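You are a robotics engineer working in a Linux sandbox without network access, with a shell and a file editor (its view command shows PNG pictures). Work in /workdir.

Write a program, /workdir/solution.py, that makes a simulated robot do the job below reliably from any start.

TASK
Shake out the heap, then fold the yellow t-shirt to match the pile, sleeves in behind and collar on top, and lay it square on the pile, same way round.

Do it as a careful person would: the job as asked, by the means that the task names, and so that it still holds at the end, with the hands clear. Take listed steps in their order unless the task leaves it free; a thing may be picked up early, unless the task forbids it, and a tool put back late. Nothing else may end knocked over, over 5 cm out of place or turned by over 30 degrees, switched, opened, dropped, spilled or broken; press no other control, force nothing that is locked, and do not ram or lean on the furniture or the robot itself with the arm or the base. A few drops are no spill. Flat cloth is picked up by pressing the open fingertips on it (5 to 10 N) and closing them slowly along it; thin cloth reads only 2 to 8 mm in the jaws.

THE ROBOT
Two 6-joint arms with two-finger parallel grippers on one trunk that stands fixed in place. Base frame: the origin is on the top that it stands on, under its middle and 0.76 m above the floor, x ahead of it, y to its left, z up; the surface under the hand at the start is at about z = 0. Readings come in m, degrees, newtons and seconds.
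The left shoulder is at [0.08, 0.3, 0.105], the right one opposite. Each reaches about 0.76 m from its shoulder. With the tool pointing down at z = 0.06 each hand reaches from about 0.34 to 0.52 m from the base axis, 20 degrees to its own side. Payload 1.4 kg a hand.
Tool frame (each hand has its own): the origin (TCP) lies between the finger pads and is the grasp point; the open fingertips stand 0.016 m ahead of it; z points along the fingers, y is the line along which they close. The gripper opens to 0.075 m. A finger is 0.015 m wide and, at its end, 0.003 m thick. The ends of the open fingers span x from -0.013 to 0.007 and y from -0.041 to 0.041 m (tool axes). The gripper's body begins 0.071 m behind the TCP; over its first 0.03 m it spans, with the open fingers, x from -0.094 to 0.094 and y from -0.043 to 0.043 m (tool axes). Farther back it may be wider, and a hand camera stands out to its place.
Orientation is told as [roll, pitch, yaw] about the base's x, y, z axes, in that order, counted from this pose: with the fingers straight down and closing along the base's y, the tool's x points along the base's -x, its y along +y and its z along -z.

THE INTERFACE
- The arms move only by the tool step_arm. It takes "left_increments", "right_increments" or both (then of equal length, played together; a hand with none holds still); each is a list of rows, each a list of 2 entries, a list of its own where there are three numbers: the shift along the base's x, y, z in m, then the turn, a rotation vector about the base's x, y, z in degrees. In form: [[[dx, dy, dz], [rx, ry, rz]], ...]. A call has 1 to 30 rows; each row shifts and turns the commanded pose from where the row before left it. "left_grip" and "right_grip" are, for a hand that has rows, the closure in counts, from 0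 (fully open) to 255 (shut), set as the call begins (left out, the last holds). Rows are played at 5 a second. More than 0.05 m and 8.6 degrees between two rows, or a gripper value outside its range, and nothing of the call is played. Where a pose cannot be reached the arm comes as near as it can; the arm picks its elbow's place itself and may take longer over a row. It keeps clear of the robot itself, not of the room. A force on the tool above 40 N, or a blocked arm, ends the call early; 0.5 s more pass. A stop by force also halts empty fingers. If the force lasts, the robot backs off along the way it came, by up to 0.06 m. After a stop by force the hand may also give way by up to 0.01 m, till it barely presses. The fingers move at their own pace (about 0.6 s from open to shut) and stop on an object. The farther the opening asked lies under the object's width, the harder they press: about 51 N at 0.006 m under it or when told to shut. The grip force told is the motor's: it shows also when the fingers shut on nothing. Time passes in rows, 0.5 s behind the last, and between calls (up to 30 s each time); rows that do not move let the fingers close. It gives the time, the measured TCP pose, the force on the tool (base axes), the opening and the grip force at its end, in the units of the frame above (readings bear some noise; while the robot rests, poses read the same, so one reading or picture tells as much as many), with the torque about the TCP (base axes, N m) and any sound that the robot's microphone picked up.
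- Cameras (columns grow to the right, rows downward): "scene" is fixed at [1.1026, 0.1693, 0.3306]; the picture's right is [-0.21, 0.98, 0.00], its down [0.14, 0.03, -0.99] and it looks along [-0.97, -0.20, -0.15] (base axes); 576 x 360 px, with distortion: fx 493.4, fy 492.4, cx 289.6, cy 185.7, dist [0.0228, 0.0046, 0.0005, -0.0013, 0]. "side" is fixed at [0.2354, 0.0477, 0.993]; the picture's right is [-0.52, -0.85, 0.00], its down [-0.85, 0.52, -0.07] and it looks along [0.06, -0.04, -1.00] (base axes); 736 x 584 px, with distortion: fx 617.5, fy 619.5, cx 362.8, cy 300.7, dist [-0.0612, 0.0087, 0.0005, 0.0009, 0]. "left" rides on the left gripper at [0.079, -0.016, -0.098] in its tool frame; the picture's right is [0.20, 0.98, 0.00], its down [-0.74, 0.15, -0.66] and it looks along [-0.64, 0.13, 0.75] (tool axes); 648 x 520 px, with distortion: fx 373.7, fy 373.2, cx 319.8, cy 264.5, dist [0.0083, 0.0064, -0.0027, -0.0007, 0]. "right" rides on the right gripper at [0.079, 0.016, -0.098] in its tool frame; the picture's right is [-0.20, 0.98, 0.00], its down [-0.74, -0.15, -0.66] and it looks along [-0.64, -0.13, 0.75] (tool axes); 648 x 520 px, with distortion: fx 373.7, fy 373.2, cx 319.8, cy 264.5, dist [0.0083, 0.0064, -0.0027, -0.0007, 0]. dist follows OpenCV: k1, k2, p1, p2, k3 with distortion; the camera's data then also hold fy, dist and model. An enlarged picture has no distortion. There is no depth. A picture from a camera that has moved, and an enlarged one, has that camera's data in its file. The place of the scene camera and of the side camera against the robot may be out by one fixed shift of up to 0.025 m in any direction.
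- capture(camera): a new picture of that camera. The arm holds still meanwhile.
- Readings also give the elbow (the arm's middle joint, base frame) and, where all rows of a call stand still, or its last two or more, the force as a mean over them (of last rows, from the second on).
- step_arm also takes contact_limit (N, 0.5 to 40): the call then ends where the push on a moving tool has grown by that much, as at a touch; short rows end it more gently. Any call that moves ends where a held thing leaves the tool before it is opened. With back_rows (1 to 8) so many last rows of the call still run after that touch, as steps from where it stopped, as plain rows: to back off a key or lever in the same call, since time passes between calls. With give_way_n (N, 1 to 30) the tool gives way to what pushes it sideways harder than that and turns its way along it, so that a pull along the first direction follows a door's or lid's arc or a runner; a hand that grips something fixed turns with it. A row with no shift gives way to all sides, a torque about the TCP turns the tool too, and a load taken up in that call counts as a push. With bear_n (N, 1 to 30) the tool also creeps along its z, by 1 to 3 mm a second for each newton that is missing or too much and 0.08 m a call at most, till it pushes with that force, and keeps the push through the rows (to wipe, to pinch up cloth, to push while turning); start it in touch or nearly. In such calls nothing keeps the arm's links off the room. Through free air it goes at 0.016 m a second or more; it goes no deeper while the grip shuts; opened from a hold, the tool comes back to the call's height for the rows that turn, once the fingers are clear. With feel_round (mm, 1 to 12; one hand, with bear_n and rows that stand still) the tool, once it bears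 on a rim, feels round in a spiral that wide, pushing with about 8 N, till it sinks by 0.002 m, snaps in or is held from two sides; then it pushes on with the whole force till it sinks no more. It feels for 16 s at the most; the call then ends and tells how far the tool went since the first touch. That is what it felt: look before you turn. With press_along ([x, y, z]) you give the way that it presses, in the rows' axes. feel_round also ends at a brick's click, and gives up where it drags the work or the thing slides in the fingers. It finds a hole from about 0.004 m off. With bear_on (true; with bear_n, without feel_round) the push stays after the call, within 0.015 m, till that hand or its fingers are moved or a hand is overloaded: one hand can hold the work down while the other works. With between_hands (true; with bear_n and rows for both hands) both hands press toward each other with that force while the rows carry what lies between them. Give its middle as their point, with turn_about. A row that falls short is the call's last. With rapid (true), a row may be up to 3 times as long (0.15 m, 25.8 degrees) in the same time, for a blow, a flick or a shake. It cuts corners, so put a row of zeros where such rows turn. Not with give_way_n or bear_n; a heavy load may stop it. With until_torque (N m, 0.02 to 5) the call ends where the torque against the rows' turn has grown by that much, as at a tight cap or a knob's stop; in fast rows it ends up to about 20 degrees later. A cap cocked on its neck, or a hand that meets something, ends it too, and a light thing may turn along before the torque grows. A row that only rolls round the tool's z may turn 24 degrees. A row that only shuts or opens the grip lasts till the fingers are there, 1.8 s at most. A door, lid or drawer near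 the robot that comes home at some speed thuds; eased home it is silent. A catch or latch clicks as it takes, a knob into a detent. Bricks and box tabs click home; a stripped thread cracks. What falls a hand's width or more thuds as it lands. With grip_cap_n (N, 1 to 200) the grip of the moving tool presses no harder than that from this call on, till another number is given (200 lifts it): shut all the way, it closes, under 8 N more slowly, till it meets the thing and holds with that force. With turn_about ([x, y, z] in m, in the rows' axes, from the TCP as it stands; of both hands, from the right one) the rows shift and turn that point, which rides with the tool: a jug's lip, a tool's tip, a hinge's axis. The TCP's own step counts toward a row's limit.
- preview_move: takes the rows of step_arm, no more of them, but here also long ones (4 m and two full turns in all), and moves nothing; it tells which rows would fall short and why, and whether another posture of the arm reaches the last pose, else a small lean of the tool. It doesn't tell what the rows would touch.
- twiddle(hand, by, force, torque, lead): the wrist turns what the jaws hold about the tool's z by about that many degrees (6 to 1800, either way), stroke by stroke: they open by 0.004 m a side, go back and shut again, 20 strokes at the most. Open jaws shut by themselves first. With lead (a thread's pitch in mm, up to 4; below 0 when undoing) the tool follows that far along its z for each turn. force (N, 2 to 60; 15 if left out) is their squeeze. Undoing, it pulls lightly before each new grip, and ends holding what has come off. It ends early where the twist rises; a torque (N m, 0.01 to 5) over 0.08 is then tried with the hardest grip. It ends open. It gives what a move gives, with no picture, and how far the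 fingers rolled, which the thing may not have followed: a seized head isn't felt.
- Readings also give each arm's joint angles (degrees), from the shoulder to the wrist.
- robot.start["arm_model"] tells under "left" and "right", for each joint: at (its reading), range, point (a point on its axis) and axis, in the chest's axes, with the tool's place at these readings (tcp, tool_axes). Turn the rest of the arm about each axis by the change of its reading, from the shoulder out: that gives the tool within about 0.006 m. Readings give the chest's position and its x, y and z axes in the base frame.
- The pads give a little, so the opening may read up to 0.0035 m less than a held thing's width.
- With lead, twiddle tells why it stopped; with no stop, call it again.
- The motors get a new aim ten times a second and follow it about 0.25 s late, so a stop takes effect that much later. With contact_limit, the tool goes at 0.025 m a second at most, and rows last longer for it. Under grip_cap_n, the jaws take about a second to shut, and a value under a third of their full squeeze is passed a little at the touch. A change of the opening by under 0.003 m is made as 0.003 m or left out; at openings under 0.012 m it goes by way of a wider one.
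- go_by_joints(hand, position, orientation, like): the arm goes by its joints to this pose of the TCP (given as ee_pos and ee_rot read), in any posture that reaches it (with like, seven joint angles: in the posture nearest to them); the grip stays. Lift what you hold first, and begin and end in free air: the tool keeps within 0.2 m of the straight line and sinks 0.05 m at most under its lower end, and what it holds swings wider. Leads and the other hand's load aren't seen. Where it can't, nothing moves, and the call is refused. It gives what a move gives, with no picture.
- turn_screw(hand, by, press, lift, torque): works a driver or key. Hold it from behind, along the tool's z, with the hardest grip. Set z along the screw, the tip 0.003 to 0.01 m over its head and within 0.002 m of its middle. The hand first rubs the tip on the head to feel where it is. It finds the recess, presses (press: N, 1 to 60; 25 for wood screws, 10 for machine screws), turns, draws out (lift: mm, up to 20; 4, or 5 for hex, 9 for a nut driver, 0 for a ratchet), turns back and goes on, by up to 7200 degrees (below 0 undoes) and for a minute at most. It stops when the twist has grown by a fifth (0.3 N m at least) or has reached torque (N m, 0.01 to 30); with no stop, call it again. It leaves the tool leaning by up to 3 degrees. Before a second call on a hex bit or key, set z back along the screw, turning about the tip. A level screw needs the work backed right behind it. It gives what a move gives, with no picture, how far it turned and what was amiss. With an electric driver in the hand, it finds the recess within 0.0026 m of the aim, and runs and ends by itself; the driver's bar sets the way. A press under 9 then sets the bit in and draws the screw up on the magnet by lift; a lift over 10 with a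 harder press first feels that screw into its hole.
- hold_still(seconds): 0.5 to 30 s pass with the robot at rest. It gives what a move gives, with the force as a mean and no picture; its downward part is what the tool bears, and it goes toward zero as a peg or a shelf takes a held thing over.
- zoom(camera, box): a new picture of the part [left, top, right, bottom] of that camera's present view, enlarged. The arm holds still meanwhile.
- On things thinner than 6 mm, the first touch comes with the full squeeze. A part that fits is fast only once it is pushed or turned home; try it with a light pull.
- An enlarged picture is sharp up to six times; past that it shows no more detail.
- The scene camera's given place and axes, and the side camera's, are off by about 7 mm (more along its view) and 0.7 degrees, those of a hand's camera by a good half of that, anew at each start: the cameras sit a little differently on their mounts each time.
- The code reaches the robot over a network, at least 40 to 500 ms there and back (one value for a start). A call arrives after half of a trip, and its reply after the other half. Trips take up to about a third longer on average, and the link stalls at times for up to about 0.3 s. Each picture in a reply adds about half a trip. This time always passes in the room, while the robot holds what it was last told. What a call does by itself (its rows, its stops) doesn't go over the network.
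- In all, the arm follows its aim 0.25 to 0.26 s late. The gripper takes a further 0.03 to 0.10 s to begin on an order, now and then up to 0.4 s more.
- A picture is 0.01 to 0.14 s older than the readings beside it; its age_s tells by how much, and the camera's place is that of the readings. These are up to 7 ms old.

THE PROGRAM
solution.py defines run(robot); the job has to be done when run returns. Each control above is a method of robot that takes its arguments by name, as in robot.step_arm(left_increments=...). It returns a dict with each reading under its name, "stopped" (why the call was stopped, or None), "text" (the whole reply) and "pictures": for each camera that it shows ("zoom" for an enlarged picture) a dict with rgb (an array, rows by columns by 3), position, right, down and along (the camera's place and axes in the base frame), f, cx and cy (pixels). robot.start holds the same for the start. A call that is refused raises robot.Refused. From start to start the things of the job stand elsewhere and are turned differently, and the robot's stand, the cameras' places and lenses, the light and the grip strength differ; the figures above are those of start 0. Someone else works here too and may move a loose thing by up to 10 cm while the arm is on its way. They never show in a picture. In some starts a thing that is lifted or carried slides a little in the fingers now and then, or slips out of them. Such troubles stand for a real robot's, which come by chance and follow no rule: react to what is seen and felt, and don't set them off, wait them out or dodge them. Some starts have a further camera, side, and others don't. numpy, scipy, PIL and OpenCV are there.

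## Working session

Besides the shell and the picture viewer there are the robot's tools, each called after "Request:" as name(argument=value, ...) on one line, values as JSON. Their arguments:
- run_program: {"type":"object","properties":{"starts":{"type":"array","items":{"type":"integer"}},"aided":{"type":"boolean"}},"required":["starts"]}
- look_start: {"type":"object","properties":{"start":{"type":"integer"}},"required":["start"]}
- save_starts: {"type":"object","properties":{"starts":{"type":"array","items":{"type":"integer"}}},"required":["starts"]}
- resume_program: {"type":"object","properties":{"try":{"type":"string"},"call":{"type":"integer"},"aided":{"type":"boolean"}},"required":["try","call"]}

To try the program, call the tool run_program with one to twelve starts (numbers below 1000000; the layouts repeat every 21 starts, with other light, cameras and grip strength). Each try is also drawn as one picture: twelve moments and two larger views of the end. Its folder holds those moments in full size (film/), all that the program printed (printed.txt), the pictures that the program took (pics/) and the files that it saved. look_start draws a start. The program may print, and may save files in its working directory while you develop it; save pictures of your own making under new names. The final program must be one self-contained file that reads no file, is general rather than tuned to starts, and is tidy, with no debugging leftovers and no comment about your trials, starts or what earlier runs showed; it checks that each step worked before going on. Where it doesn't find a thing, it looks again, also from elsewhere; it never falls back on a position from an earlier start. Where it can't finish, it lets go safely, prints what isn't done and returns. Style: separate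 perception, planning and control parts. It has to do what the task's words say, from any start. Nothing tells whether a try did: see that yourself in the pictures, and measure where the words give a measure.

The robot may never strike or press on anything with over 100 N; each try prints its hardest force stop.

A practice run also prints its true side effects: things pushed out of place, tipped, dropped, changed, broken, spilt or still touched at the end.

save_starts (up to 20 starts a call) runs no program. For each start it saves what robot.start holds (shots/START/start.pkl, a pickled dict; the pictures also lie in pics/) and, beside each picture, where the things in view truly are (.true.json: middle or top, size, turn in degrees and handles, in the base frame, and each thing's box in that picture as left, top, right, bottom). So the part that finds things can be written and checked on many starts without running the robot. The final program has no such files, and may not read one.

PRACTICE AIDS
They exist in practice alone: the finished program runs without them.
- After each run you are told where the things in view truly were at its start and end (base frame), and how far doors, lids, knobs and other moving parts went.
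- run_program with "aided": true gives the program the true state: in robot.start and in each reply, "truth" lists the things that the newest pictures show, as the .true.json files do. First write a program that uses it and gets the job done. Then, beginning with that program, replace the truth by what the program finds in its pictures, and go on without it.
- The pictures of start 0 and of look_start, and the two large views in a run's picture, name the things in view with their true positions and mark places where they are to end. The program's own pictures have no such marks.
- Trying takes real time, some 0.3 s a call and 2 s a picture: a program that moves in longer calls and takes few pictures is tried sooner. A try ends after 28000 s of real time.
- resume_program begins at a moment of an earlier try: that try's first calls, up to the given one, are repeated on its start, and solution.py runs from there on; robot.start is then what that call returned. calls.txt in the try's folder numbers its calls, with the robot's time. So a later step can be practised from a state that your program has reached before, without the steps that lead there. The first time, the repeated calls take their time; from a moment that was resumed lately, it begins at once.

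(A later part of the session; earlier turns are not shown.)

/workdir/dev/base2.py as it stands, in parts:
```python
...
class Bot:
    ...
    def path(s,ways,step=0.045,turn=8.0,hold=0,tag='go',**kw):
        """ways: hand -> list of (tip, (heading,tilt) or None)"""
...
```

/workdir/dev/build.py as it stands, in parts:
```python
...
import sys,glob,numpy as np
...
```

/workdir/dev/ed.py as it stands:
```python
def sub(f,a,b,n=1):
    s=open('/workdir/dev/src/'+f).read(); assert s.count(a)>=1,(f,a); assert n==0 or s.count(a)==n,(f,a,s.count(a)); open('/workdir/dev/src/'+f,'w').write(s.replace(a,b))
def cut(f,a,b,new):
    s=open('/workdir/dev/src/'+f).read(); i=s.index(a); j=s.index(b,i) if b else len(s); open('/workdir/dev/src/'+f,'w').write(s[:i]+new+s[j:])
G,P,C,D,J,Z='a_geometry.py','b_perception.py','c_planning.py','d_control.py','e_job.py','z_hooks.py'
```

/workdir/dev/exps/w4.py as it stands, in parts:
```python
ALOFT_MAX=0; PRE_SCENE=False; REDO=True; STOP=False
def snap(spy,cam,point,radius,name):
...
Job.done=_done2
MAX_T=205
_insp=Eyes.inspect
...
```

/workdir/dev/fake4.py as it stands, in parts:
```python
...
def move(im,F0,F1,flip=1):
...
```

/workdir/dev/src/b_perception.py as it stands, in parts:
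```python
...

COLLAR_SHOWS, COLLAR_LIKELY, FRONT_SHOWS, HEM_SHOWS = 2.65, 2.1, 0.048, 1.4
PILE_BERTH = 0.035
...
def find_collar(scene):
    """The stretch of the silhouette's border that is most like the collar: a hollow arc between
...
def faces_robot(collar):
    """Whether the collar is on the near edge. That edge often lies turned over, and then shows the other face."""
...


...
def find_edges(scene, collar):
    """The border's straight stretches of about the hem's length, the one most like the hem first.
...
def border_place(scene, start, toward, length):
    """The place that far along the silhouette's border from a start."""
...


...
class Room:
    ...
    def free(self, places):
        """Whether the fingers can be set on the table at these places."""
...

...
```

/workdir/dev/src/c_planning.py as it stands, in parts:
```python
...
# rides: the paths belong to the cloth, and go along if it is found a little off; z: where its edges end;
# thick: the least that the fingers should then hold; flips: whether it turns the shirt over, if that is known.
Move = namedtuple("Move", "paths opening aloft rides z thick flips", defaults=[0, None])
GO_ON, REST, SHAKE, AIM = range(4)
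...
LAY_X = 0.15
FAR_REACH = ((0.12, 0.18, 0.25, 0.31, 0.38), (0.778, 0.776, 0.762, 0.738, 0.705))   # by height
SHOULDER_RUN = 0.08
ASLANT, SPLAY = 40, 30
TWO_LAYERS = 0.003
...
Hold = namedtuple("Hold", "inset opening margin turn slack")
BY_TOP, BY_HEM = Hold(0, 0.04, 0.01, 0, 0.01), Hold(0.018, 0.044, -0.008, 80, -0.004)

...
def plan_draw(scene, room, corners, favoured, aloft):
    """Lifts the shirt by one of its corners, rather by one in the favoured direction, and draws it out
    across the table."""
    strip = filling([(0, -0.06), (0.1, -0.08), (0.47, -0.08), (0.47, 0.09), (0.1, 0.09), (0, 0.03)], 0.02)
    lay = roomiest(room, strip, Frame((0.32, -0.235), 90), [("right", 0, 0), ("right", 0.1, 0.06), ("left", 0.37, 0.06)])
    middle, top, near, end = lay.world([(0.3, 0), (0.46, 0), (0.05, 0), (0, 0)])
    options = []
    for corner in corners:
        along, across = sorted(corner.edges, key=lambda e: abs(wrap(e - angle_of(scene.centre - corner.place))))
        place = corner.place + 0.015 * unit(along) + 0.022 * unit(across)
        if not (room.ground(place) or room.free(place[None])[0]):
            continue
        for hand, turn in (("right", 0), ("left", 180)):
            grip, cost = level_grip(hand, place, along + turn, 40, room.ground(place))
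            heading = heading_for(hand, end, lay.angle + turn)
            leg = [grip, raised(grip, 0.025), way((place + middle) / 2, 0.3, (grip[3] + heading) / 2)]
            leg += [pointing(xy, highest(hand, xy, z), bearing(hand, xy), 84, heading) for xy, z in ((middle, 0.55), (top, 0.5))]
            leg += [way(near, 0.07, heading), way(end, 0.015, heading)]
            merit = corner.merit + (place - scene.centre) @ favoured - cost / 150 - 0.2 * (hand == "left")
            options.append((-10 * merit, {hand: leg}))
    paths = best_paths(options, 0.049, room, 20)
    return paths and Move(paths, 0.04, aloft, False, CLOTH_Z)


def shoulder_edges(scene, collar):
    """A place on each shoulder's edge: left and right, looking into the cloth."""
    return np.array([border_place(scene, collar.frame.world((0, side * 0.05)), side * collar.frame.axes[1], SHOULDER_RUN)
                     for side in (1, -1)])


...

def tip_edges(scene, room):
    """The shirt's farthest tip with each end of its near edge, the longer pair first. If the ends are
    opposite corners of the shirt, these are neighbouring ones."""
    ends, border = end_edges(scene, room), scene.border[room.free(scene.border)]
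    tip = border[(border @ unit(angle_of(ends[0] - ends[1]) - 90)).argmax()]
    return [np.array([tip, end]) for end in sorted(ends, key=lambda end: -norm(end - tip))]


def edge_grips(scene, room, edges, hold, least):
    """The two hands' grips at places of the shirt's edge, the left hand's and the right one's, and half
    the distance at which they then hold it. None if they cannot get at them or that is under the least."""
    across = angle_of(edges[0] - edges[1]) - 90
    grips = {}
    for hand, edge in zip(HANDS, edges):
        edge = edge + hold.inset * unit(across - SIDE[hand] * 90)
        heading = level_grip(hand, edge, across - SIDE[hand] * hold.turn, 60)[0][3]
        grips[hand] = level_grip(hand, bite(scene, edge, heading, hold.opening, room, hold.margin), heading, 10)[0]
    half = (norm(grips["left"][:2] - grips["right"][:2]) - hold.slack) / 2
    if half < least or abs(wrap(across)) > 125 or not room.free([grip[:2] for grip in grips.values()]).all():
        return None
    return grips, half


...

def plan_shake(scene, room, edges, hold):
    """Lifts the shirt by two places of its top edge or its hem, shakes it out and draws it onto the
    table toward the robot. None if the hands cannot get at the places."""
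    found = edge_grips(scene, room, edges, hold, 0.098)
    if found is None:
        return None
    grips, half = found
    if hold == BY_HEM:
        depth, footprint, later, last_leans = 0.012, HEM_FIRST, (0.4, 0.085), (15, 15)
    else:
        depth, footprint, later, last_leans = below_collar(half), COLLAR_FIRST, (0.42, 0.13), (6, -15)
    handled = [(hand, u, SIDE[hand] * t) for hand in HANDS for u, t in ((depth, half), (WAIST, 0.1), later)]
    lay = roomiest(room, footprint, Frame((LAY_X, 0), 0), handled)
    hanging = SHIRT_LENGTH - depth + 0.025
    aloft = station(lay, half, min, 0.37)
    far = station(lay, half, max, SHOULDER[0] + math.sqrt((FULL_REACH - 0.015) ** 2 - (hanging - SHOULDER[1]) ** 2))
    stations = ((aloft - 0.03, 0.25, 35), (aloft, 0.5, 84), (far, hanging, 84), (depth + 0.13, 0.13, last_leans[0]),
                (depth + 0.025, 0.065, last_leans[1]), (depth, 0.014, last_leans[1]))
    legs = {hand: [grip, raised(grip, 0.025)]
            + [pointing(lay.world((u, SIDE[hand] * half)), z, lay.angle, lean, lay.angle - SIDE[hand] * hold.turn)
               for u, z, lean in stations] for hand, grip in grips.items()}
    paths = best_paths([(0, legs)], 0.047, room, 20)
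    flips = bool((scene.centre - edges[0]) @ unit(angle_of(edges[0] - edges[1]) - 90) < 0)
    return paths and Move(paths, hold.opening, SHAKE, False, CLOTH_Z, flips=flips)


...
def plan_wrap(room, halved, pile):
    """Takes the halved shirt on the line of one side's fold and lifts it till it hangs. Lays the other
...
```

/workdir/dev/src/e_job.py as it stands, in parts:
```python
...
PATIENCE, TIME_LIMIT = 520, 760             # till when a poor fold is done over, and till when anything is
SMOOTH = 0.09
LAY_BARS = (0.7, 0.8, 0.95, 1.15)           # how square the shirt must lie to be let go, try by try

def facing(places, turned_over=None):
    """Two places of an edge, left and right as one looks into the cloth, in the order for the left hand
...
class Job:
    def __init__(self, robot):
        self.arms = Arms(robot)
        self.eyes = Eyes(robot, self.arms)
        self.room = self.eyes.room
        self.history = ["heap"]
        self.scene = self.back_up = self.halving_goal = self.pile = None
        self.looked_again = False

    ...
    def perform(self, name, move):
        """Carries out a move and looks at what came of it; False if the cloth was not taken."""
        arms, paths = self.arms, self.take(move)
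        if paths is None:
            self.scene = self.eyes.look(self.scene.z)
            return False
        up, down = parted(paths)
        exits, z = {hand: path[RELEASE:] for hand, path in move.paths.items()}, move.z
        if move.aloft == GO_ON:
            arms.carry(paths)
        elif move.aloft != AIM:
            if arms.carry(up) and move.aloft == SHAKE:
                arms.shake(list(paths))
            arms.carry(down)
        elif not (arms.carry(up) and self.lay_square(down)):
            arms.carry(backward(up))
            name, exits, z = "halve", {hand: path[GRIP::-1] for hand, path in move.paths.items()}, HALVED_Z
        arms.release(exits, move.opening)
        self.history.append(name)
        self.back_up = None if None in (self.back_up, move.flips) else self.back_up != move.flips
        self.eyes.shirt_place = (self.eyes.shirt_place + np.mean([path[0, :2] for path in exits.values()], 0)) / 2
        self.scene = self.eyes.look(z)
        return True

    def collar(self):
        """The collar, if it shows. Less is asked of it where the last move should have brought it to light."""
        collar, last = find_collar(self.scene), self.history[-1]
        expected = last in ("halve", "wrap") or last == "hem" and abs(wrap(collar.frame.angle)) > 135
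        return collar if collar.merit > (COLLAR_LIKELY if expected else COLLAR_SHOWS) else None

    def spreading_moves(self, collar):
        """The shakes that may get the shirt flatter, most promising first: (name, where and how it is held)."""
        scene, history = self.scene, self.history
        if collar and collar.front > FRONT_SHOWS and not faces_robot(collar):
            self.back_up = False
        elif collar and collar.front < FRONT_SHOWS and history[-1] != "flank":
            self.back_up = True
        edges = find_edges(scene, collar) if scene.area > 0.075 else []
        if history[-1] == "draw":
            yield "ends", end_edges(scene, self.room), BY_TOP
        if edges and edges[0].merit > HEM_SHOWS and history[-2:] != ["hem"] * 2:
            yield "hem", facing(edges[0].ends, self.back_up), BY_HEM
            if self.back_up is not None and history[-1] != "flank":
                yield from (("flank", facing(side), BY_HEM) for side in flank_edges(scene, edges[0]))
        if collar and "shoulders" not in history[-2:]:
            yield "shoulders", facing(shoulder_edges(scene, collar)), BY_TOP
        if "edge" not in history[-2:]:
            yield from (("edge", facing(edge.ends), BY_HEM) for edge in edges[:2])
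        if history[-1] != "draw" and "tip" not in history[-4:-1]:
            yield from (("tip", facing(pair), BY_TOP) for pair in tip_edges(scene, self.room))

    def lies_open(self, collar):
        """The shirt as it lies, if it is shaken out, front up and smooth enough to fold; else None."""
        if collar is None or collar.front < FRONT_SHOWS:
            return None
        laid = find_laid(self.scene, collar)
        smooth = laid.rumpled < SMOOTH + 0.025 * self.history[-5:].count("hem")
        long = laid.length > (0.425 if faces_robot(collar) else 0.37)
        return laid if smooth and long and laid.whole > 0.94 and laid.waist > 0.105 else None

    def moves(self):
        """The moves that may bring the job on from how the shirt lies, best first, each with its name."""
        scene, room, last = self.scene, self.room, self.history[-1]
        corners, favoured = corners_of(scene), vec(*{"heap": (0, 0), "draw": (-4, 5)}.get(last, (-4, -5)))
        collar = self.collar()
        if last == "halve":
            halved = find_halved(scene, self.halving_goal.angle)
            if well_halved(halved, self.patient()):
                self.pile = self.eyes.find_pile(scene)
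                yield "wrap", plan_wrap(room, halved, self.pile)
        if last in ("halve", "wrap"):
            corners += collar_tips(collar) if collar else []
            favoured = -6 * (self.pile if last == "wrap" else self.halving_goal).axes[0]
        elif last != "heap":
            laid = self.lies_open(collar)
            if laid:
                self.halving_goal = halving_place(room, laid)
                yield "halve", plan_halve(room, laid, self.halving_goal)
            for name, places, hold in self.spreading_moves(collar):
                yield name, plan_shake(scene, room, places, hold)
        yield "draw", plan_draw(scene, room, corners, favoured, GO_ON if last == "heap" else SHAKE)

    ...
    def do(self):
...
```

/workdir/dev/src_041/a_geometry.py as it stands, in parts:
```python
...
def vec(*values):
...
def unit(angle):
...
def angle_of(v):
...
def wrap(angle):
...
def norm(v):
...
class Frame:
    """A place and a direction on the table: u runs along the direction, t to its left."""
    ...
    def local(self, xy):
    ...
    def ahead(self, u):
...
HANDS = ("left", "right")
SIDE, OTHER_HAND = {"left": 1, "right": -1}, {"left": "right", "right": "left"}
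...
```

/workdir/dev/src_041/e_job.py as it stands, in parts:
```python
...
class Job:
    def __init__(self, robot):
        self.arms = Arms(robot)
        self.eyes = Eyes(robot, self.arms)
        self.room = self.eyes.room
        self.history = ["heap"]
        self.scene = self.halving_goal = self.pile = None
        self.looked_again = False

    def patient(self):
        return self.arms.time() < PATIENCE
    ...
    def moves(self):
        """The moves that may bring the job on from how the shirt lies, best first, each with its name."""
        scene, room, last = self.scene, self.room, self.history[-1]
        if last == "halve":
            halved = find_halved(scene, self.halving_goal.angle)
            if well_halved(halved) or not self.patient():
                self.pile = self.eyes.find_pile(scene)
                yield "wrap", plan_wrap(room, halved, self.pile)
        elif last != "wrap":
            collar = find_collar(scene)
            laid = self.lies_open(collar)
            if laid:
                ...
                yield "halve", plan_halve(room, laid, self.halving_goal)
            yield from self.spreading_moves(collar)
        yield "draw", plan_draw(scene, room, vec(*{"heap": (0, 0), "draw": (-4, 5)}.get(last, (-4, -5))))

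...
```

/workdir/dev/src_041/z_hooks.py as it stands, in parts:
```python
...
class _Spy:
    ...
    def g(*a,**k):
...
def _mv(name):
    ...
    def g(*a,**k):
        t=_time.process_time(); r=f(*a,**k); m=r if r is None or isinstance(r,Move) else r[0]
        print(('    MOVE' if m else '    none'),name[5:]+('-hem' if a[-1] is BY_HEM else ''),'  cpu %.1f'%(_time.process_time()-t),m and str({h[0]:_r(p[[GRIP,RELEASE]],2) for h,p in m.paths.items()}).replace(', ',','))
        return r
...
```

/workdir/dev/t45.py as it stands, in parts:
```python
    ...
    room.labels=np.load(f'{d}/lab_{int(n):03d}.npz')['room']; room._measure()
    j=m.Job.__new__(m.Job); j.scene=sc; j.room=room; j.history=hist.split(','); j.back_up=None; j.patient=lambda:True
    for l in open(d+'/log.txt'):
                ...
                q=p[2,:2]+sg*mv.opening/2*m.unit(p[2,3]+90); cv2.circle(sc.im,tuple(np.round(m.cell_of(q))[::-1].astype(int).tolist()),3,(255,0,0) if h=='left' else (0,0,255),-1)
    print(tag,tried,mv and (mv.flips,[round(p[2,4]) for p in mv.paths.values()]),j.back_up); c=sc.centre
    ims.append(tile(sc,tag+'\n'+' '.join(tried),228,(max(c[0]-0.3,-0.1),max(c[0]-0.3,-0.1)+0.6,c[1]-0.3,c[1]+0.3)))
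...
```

```bash
cd /workdir/dev; cp -r src src_043; cat > /tmp/e.py <<'E'
from ed import *
cut(J,'    def collar(self):','    def lies_open(','''    def collar(self):
        """The collar, if it shows, and what it tells of the face that is up. Less is asked of it where
        the last move should have brought it to light."""
        collar, last = find_collar(self.scene), self.history[-1]
        expected = last in ("halve", "wrap") or last == "hem" and abs(wrap(collar.frame.angle)) > 135
        if collar.merit < (COLLAR_LIKELY if expected else COLLAR_SHOWS):
            return None
        if not faces_robot(collar) and (collar.front > FRONT_SHOWS or collar.merit > COLLAR_SURE):
            self.back_up = bool(collar.front < FRONT_SHOWS)
        return collar

    def spreading_moves(self, collar):
        """The shakes that may get the shirt flatter, most promising first, each with its name. It is
        shaken by the sleeves and by the hem in turn, and by a side if that leaves the wrong face up."""
        scene, room, last = self.scene, self.room, self.history[-1]
        if last == "draw":
            yield from (("ends", plan_shake(scene, room, facing(ends), BY_TOP)) for ends in end_edges(scene, room))
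        if last == "draw" or scene.area < BUNDLE:
            return
        edges = find_edges(scene, collar)
        hem = edges[0] if edges and edges[0].merit > HEM_SHOWS else None
        fresh = [edge for edge in edges[:3] if norm(edge.ends.mean(0) - self.held) > 0.12]
        if hem and fresh and hem is fresh[0]:
            yield "hem", plan_shake(scene, room, facing(widened(scene, hem), self.back_up), BY_HEM)
        if hem and last != "flank" and self.back_up == (last == "hem"):
            for places, angle in flank_edges(scene, hem):
                yield "flank", plan_shake(scene, room, facing(places), BY_HEM, angle)
        if last == "hem" or collar and last != "sleeves":
            down = collar.frame.angle if collar and collar.merit > COLLAR_SURE else angle_of(
                self.held - scene.centre if last == "hem" else scene.centre - collar.frame.origin)
            yield from (("sleeves", plan_shake(scene, room, facing(ends), BY_TOP)) for ends in sleeve_edges(scene, room, down))
        if last != "hem":
            yield from (("hem", plan_shake(scene, room, facing(widened(scene, edge)), BY_HEM))
                        for edge in fresh if edge.merit > HEM_LIKELY)
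        if last == "ends":
            yield from (("sleeves", plan_shake(scene, room, facing(pair), BY_TOP)) for pair in tip_edges(scene, room))

''')
sub(J,'''            for name, places, hold in self.spreading_moves(collar):
                yield name, plan_shake(scene, room, places, hold)
''','''            yield from self.spreading_moves(collar)
''')
sub(J,'''        self.back_up = None if None in (self.back_up, move.flips) else self.back_up != move.flips
        self.eyes.shirt_place = (self.eyes.shirt_place + np.mean([path[0, :2] for path in exits.values()], 0)) / 2
''','''        self.back_up = name == "ends" or self.back_up != move.flips
        self.held = np.mean([path[0, :2] for path in exits.values()], 0)
        self.eyes.shirt_place = (self.eyes.shirt_place + self.held) / 2
''')
sub(J,'''        self.scene = self.back_up = self.halving_goal = self.pile = None
''','''        self.scene = self.halving_goal = self.pile = None
        self.held = None                    # where the hands last let go
        self.back_up = True                 # which face is up, as far as can be told
''')
sub(J,'''SMOOTH = 0.09
''','''SMOOTH, BUNDLE = 0.09, 0.053                # the wrinkles of a smooth chest; the area of a shirt that has not opened
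''')
sub(P,'''COLLAR_SHOWS, COLLAR_LIKELY, FRONT_SHOWS, HEM_SHOWS = 2.65, 2.1, 0.048, 1.4''','''COLLAR_LIKELY, COLLAR_SHOWS, COLLAR_SURE, FRONT_SHOWS = 2.3, 2.65, 3.05, 0.048
HEM_LIKELY, HEM_SHOWS = 1.0, 1.4''')
sub(C,"thick flips\", defaults=[0, None])","thick flips\", defaults=[0, False])")
sub(C,"flips: whether it turns the shirt over, if that is known.","flips: whether it turns the shirt over.")
cut(C,'def shoulder_edges(','def tip_edges(','''def widened(scene, hem):
    """The hem's ends, taken round its corners where these are blunt."""
    frame = Frame(hem.ends.mean(0), angle_of(hem.ends[0] - hem.ends[1]) - 90)
    u, t = frame.local(scene.border).T
    wished = max(norm(hem.ends[0] - hem.ends[1]), 0.29) / 2
    return np.array([scene.border[(np.minimum(side * t, wished) - 0.5 * u - (u > 0.03)).argmax()] for side in (1, -1)])


def flank_edges(scene, hem):
    """For each side of a shirt that lies at full length: its shoulder's end and its hem's corner, and the
    angle at which to lay it down so that the hands get at the hem next. The handier side comes first."""
    frame = Frame(hem.ends.mean(0), angle_of(hem.ends[0] - hem.ends[1]) - 90)
    border = frame.local(scene.border)
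    left, right = sorted((np.array([scene.border[norm(border - (border[:, 0].max() - 0.05, side * 0.16)).argmin()], end])
                          for side, end in zip((1, -1), hem.ends)), key=lambda places: -places[:, 1].mean())
    return [(left, 25), (right, -25)][::1 if frame.axes[0].prod() > 0 else -1]


def outer_ends(scene, room, inward, bias, run):
    """Places near the two ends of the edge from which the cloth lies in this direction, so far along that
    edge from its corners: left and right, looking into the cloth. The bias is how much more a corner
    counts for lying far back than far aside."""
    frame, border = Frame(scene.centre, inward), scene.border[room.free(scene.border)]
    if not len(border):
        border = scene.border
    return np.array([border_place(scene, border[(frame.local(border) @ (-bias, side)).argmax()],
                                  vec(-0.5, -side) @ frame.axes, run) for side in (1, -1)])


def end_edges(scene, room):
    """Pairs of places near the ends of the shirt's near edge, where its sleeves lie once it is drawn out."""
    ends = outer_ends(scene, room, 0, 0.7, 0.035)
    return [ends, ends + (0.02, 0), outer_ends(scene, room, 0, 0.7, 0.07)]


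def sleeve_edges(scene, room, down):
    """Pairs of places on the sleeves or the shoulders of a shirt whose hem lies in this direction."""
    wide = norm(np.subtract(*outer_ends(scene, room, down, 0.5, 0))) > 0.36
    return [outer_ends(scene, room, down, 0.5, run) for run in (0.03 * wide, 0.06)]


''')
sub(C,"ends, border = end_edges(scene, room), scene.border[room.free(scene.border)]\n    tip = border[(border @ unit(angle_of(ends[0] - ends[1]) - 90)).argmax()]",
 "ends = end_edges(scene, room)[0]\n    tip = scene.border[(scene.border @ unit(angle_of(ends[0] - ends[1]) - 90)).argmax()]")
sub(C,'''        edge = edge + hold.inset * unit(across - SIDE[hand] * 90)
''','''        edge = edge + inset * unit(across - SIDE[hand] * 90)
''')
sub(C,'''    grips = {}
    for hand, edge in zip(HANDS, edges):''','''    inset = hold.inset * np.interp(norm(edges[0] - edges[1]), (0.25, 0.29), (0.6, 1))
    grips = {}
    for hand, edge in zip(HANDS, edges):''')
sub(C,'''def plan_shake(scene, room, edges, hold):
    """Lifts the shirt by two places of its top edge or its hem, shakes it out and draws it onto the
    table toward the robot. None if''','''def plan_shake(scene, room, edges, hold, angle=0):
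    """Lifts the shirt by two places of an edge, shakes it out and draws it onto the table toward the
    robot, at about this angle. None if''')
sub(C,"Frame((LAY_X, 0), 0), handled)","Frame((0.35, 0), angle).ahead(LAY_X - 0.35), handled)")
sub(C,"SHOULDER_RUN = 0.08\n","")
sub(C,'("left", 0.37, 0.06)','("left", 0.38, 0.085)')
sub(Z,"a[-1] is BY_HEM","any(x is BY_HEM for x in a)")
E
PYTHONPATH=. python3 /tmp/e.py; python3 build.py final
python3 - <<'E'
s=open('t45.py').read()
s=s.replace("j.history=hist.split(','); j.back_up=None;","j.history=hist.split(','); j.back_up=j.history.pop()=='B'; j.held=held(d,n);")
s=s.replace("ims=[]\n","""ims=[]
def held(d,n):
    h=None
    for l in open(d+'/log.txt'):
        if 'MOVE' in l: h=np.mean([g[1][:2] for g in eval(l[l.index('{'):]).values()],0)
        if l.strip().startswith(f'LOOK {n} '): return h
""",1)
s=s.replace("[round(p[2,4]) for p in mv.paths.values()]),j.back_up)","round(float(m.norm(np.subtract(*[p[2,:2] for p in list(mv.paths.values())*2][:2]))),2),round(m.angle_of(np.subtract(*[p[-3,:2] for p in list(mv.paths.values())*2][:2]))-90)),j.back_up)")
open('t45.py','w').write(s)
E
python3 t45.py 043/63:14=heap,draw,B 043/63:40=draw,ends,B 043/63:55=ends,sleeves,F 043/64:29=draw,ends,B 043/64:43=ends,hem,F 043/64:57=ends,hem,F 043/64:71=ends,hem,F 043/76:43=ends,hem,F 043/76:57=ends,hem,F 043/75:29=draw,ends,B 043/75:57=ends,hem,B 043/75:85=ends,hem,B 043/74:113=ends,hem,F 042/3:43=ends,hem,F 043/77:30=draw,ends,B 043/77:46=ends,sleeves,B 043/77:73=ends,hem,F 043/83:28=draw,ends,B 043/83:56=ends,hem,F 042/12:29=draw,ends,B 040/12:29=draw,ends,B 043/70:29=draw,ends,B 043/70:83=draw,ends,B 043/70:97=ends,hem,F 043/66:111=draw,ends,B 043/74:99=draw,ends,B 043/81:103=draw,ends,B 043/76:71=hem,sleeves,B
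```

```text
043/63:14 ['(ends)', 'ends'] (False, 0.39, -30) True
043/63:40 ['sleeves'] (True, 0.39, -30) True
043/63:55 ['(hem)', 'flank'] (False, 0.25, -19) False
043/64:29 ['hem'] (True, 0.23, -18) True
043/64:43 ['sleeves'] (True, 0.23, -18) False
043/64:57 ['sleeves'] (True, 0.28, -21) False
043/64:71 ['sleeves'] (True, 0.28, -21) False
043/76:43 ['sleeves'] (True, 0.22, -18) False
043/76:57 ['sleeves'] (True, 0.31, -27) False
043/75:29 ['hem'] (True, 0.24, -21) True
043/75:57 ['flank'] (False, 0.3, -25) True
043/75:85 ['flank'] (False, 0.26, -22) True
043/74:113 ['(sleeves)', '(sleeves)', 'draw'] (False, 0.0, -90) False
042/3:43 ['sleeves'] (True, 0.28, -15) False
043/77:30 ['sleeves'] (True, 0.34, 0) False
043/77:46 ['hem'] (True, 0.23, 0) True
043/77:73 ['flank'] (False, 0.34, -19) True
043/83:28 ['hem'] (True, 0.21, -30) True
043/83:56 ['sleeves'] (True, 0.25, -12) False
042/12:29 ['hem'] (True, 0.23, -18) True
040/12:29 ['hem'] (True, 0.27, -21) True
043/70:29 ['draw'] (False, 0.0, -90) True
043/70:83 ['hem'] (True, 0.25, -15) True
043/70:97 ['halve'] (False, 0.22, -37) False
043/66:111 ['hem'] (True, 0.21, -9) True
043/74:99 ['hem'] (True, 0.24, -24) True
043/81:103 ['hem'] (True, 0.2, -3) True
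043/76:71 ['hem'] (True, 0.23, -21) True
```

View /workdir/dev/out/m.png

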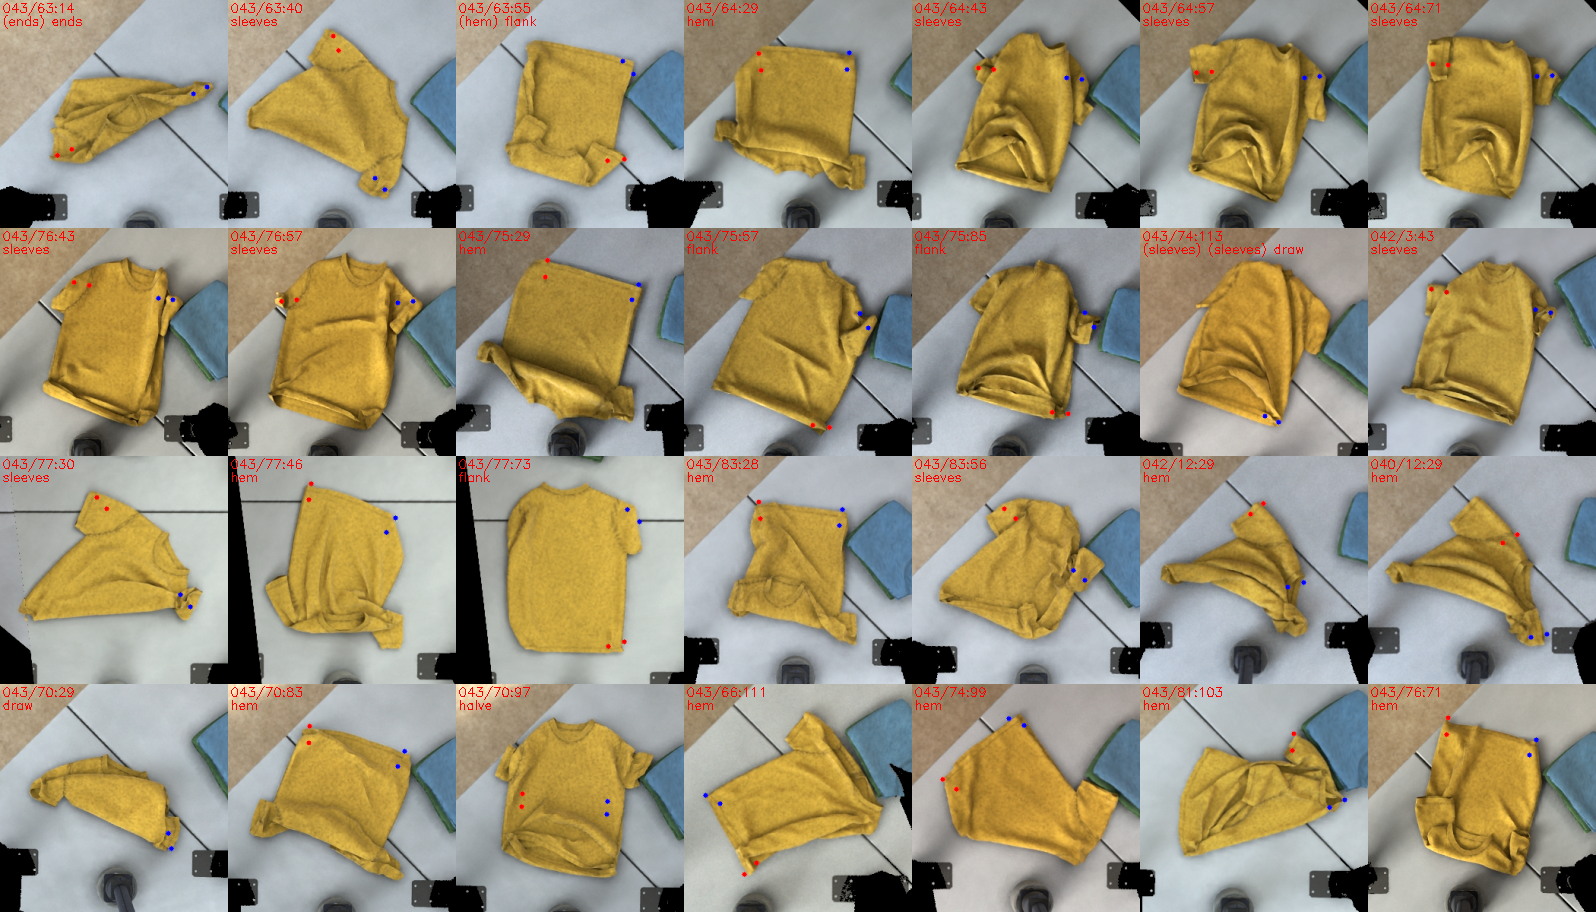

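```bash
cd /workdir/dev; cat > /tmp/e.py <<'E'
from ed import *
sub(J,"        edges = find_edges(scene, collar)\n","        edges = find_edges(scene, collar) if scene.area > SPREAD else []\n")
sub(J,'''SMOOTH, BUNDLE = 0.09, 0.053                # the wrinkles of a smooth chest; the area of a shirt that has not opened
''','''SMOOTH = 0.09                               # the most that wrinkles may show on the chest, at first
BUNDLE, SPREAD = 0.053, 0.075               # the area of a shirt that has not opened, and of one that has
''')
sub(J,'''            yield from (("sleeves", plan_shake(scene, room, facing(ends), BY_TOP)) for ends in sleeve_edges(scene, room, down))
''','''            yield from self.sleeve_shakes(down)
''')
sub(J,'''    def spreading_moves(self, collar):''','''    def sleeve_shakes(self, down):
        for ends in sleeve_edges(self.scene, self.room, down):
            yield "sleeves", plan_shake(self.scene, self.room, facing(ends), BY_SLEEVES)

    def spreading_moves(self, collar):''')
sub(J,'''                yield "wrap", plan_wrap(room, halved, self.pile)
''','''                yield "wrap", plan_wrap(room, halved, self.pile)
            if halved.neckline > FRONT_SHOWS:
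                self.back_up = False
                yield from self.sleeve_shakes(halved.frame.angle)
''')
sub(C,"BY_TOP, BY_HEM = Hold(0, 0.04, 0.01, 0, 0.01), Hold(0.018, 0.044, -0.008, 80, -0.004)",
 "BY_TOP, BY_SLEEVES = Hold(0, 0.04, 0.01, 0, 0.01), Hold(0, 0.036, -0.002, 0, 0.004)\nBY_HEM = Hold(0.018, 0.044, -0.008, 80, -0.004)")
E
PYTHONPATH=. python3 /tmp/e.py; python3 build.py final
python3 t45.py 043/63:40=draw,ends,B 043/64:43=ends,hem,F 043/76:43=ends,hem,F 043/76:57=ends,hem,F 042/12:29=draw,ends,B 040/12:29=draw,ends,B 043/76:98=hem,halve,F 042/3:56=hem,halve,F 043/66:55=hem,halve,F 043/71:54=hem,halve,F 043/74:56=hem,halve,F 043/63:96=hem,halve,F 043/77:102=hem,hem,F 043/83:70=hem,sleeves,B
sed -i 's/REDO=True/REDO=False/; s/MAX_T=205/MAX_T=262/' exps/w4.py; python3 build.py exps/w4.py; python3 fake4.py "0,14" 2>&1 | cut -c1-360; rm -f log.txt
```

```text
043/63:40 ['sleeves'] (True, 0.4, -30) True
043/64:43 ['sleeves'] (True, 0.26, -21) False
043/76:43 ['sleeves'] (True, 0.25, -21) False
043/76:57 ['sleeves'] (True, 0.33, -24) False
042/12:29 ['sleeves'] (True, 0.3, -21) True
040/12:29 ['sleeves'] (True, 0.36, -24) True
043/76:98 ['sleeves'] (True, 0.23, -21) False
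042/3:56 ['sleeves'] (True, 0.36, 15) False
043/66:55 ['sleeves'] (True, 0.31, 18) False
043/71:54 ['sleeves'] (True, 0.31, -3) False
043/74:56 ['sleeves'] (True, 0.32, -18) False
0 t=138 draw shake ([0.15, 0.08], -30) hem ([0.56, -0.09], 165) halve([0.445, -0.102], 142) (carry([-0.013, 0.013], -1)) (carry([-0.013, 0.013], -1)) (carry([-0.003, 0.003], -1)) (carry([-0.003, 0.003], -1)) carry([-0.003, 0.003], -1) []
14 t=127 draw shake ([0.17, 0.0], 0) hem ([0.6, 0.0], -180) halve([0.455, -0.082], 140) (carry([-0.01, 0.015], 1)) (carry([-0.01, 0.015], 1)) carry([-0.01, 0.015], 1) []
       (0, 1, 'r row 27 [0.32 0.2  0.47] margin 35 jump 27 crowd 0')
       (6, 1, 'r row 27 [ 0.69 -0.03  0.08] margin 4 jump 27 crowd 0')
Traceback (most recent call last):
  File "/workdir/dev/t45.py", line 19, in <module>
    for name,mv in j.moves():
                   ~~~~~~~^^
  File "/workdir/solution.py", line 1783, in moves
    halved = find_halved(scene, self.halving_goal.angle)
                                ^^^^^^^^^^^^^^^^^
AttributeError: 'Job' object has no attribute 'halving_goal'
```

View /workdir/dev/out/m.png

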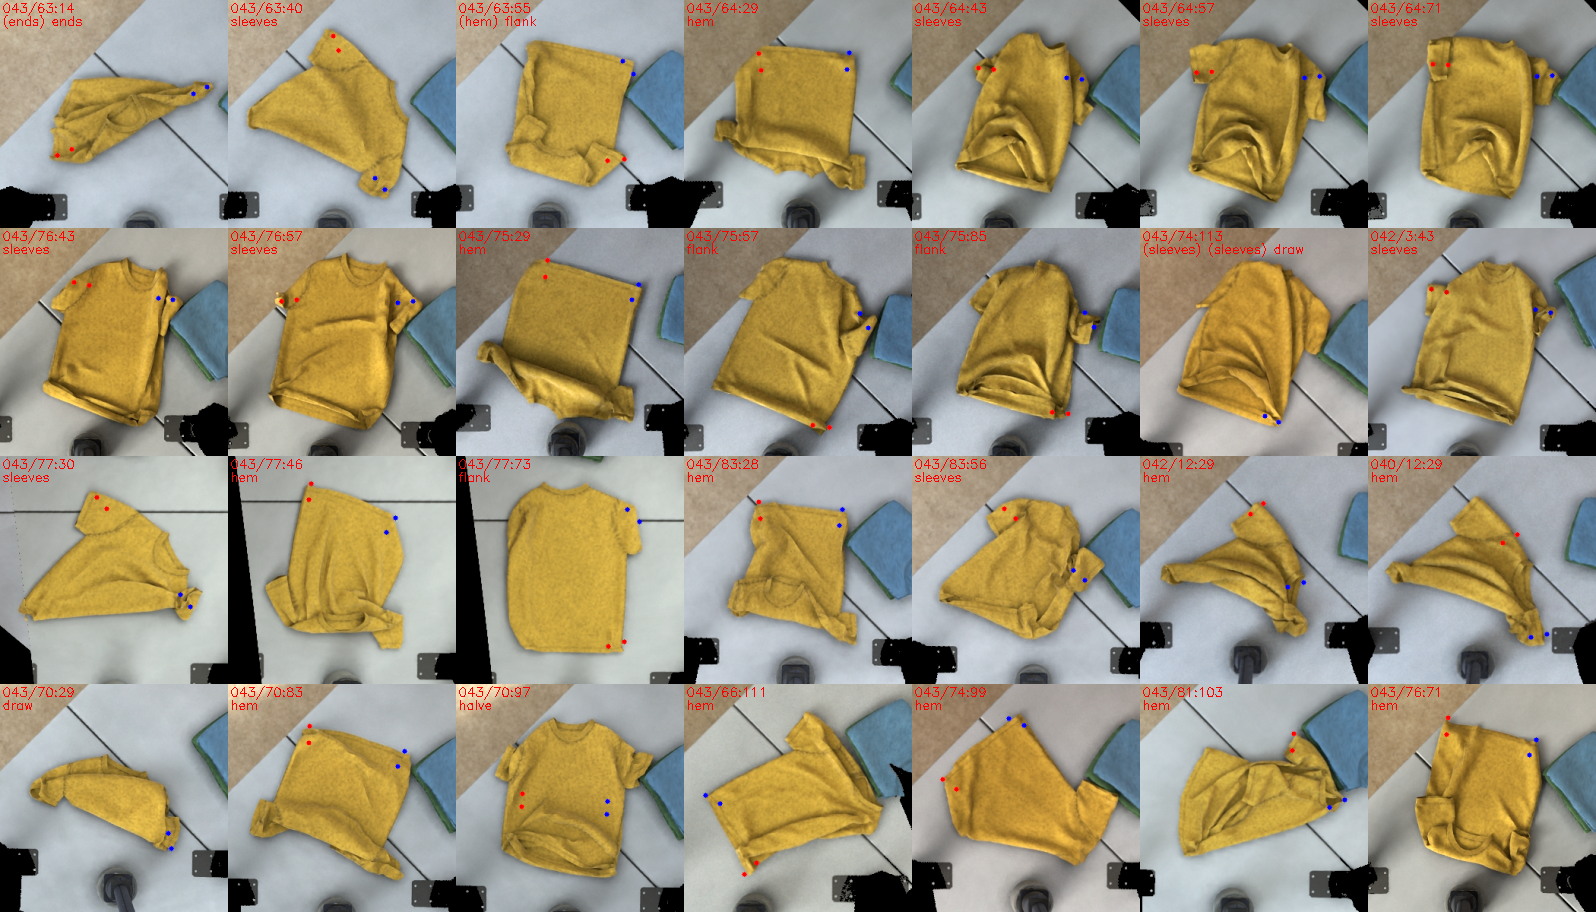

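```bash
cd /workdir/dev; python3 build.py final
python3 t45.py 043/63:40=draw,ends,B 043/64:43=ends,hem,F 043/76:43=ends,hem,F 043/76:57=ends,hem,F 042/12:29=draw,ends,B 040/12:29=draw,ends,B 043/76:98=hem,halve,F 042/3:56=hem,halve,F 043/66:55=hem,halve,F 043/71:54=hem,halve,F 043/74:56=hem,halve,F 043/79:56=hem,halve,F 043/77:102=hem,hem,F 043/83:70=hem,sleeves,B | tail -3; python3 build.py exps/w4.py
```

```text
043/79:56 ['sleeves'] (True, 0.35, 21) False
043/77:102 ['sleeves'] (True, 0.31, 0) False
043/83:70 ['hem'] (True, 0.23, -30) True
```

View /workdir/dev/out/m.png

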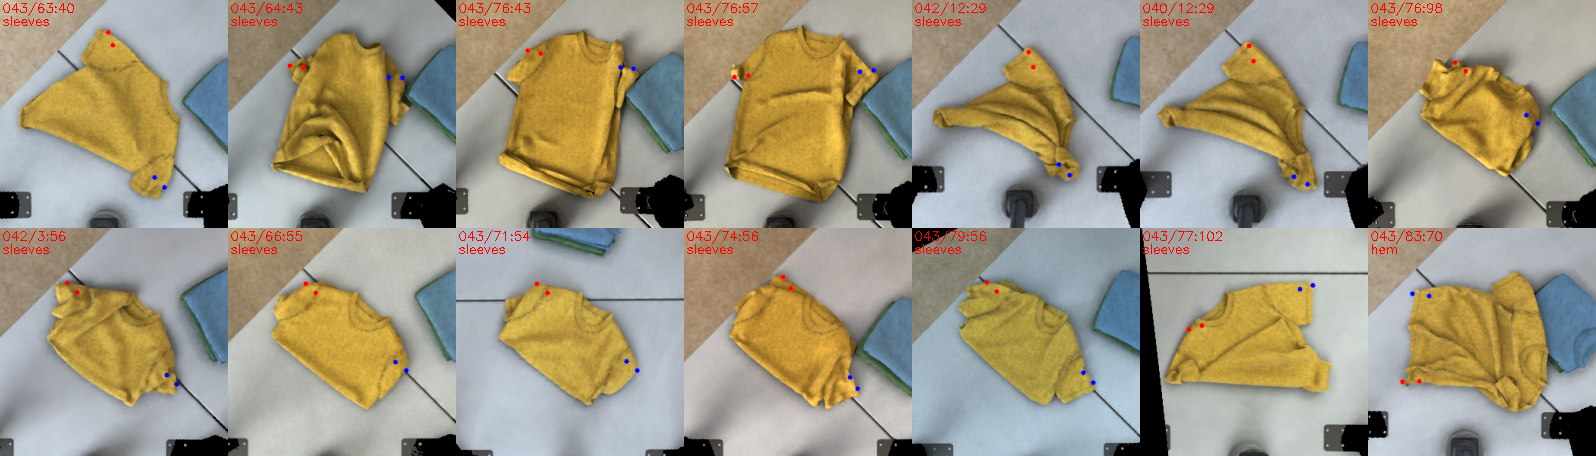

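```bash
cd /workdir/dev; cat > /tmp/e.py <<'E'
from ed import *
cut(C,'def sleeve_edges(','def tip_edges(','''def sleeve_edges(scene, room, down, halved):
    """Pairs of places on the sleeves or the shoulders of a shirt whose hem or crease lies in this direction.
    A halved shirt has the hem's corners under its shoulders, so only its sleeves' very ends will do."""
    if halved:
        return [outer_ends(scene, room, down, 0.05, 0)]
    wide = norm(np.subtract(*outer_ends(scene, room, down, 0.5, 0))) > 0.36
    return [outer_ends(scene, room, down, 0.5, run) for run in (0.03 * wide, 0.06)]


''')
sub(J,"sleeve_edges(self.scene, self.room, down):",'sleeve_edges(self.scene, self.room, down, self.history[-1] == "halve"):')
E
PYTHONPATH=. python3 /tmp/e.py; python3 build.py final
python3 t45.py 043/76:98=hem,halve,F 042/3:56=hem,halve,F 043/66:55=hem,halve,F 043/74:56=hem,halve,F 043/76:57=ends,hem,F; python3 build.py exps/w4.py; cp -r src src_044
```

```text
043/76:98 ['sleeves'] (False, 0.3, -24) False
042/3:56 ['sleeves'] (True, 0.39, 15) False
043/66:55 ['sleeves'] (True, 0.35, 15) False
043/74:56 ['sleeves'] (False, 0.36, -18) False
043/76:57 ['sleeves'] (True, 0.33, -24) False
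```

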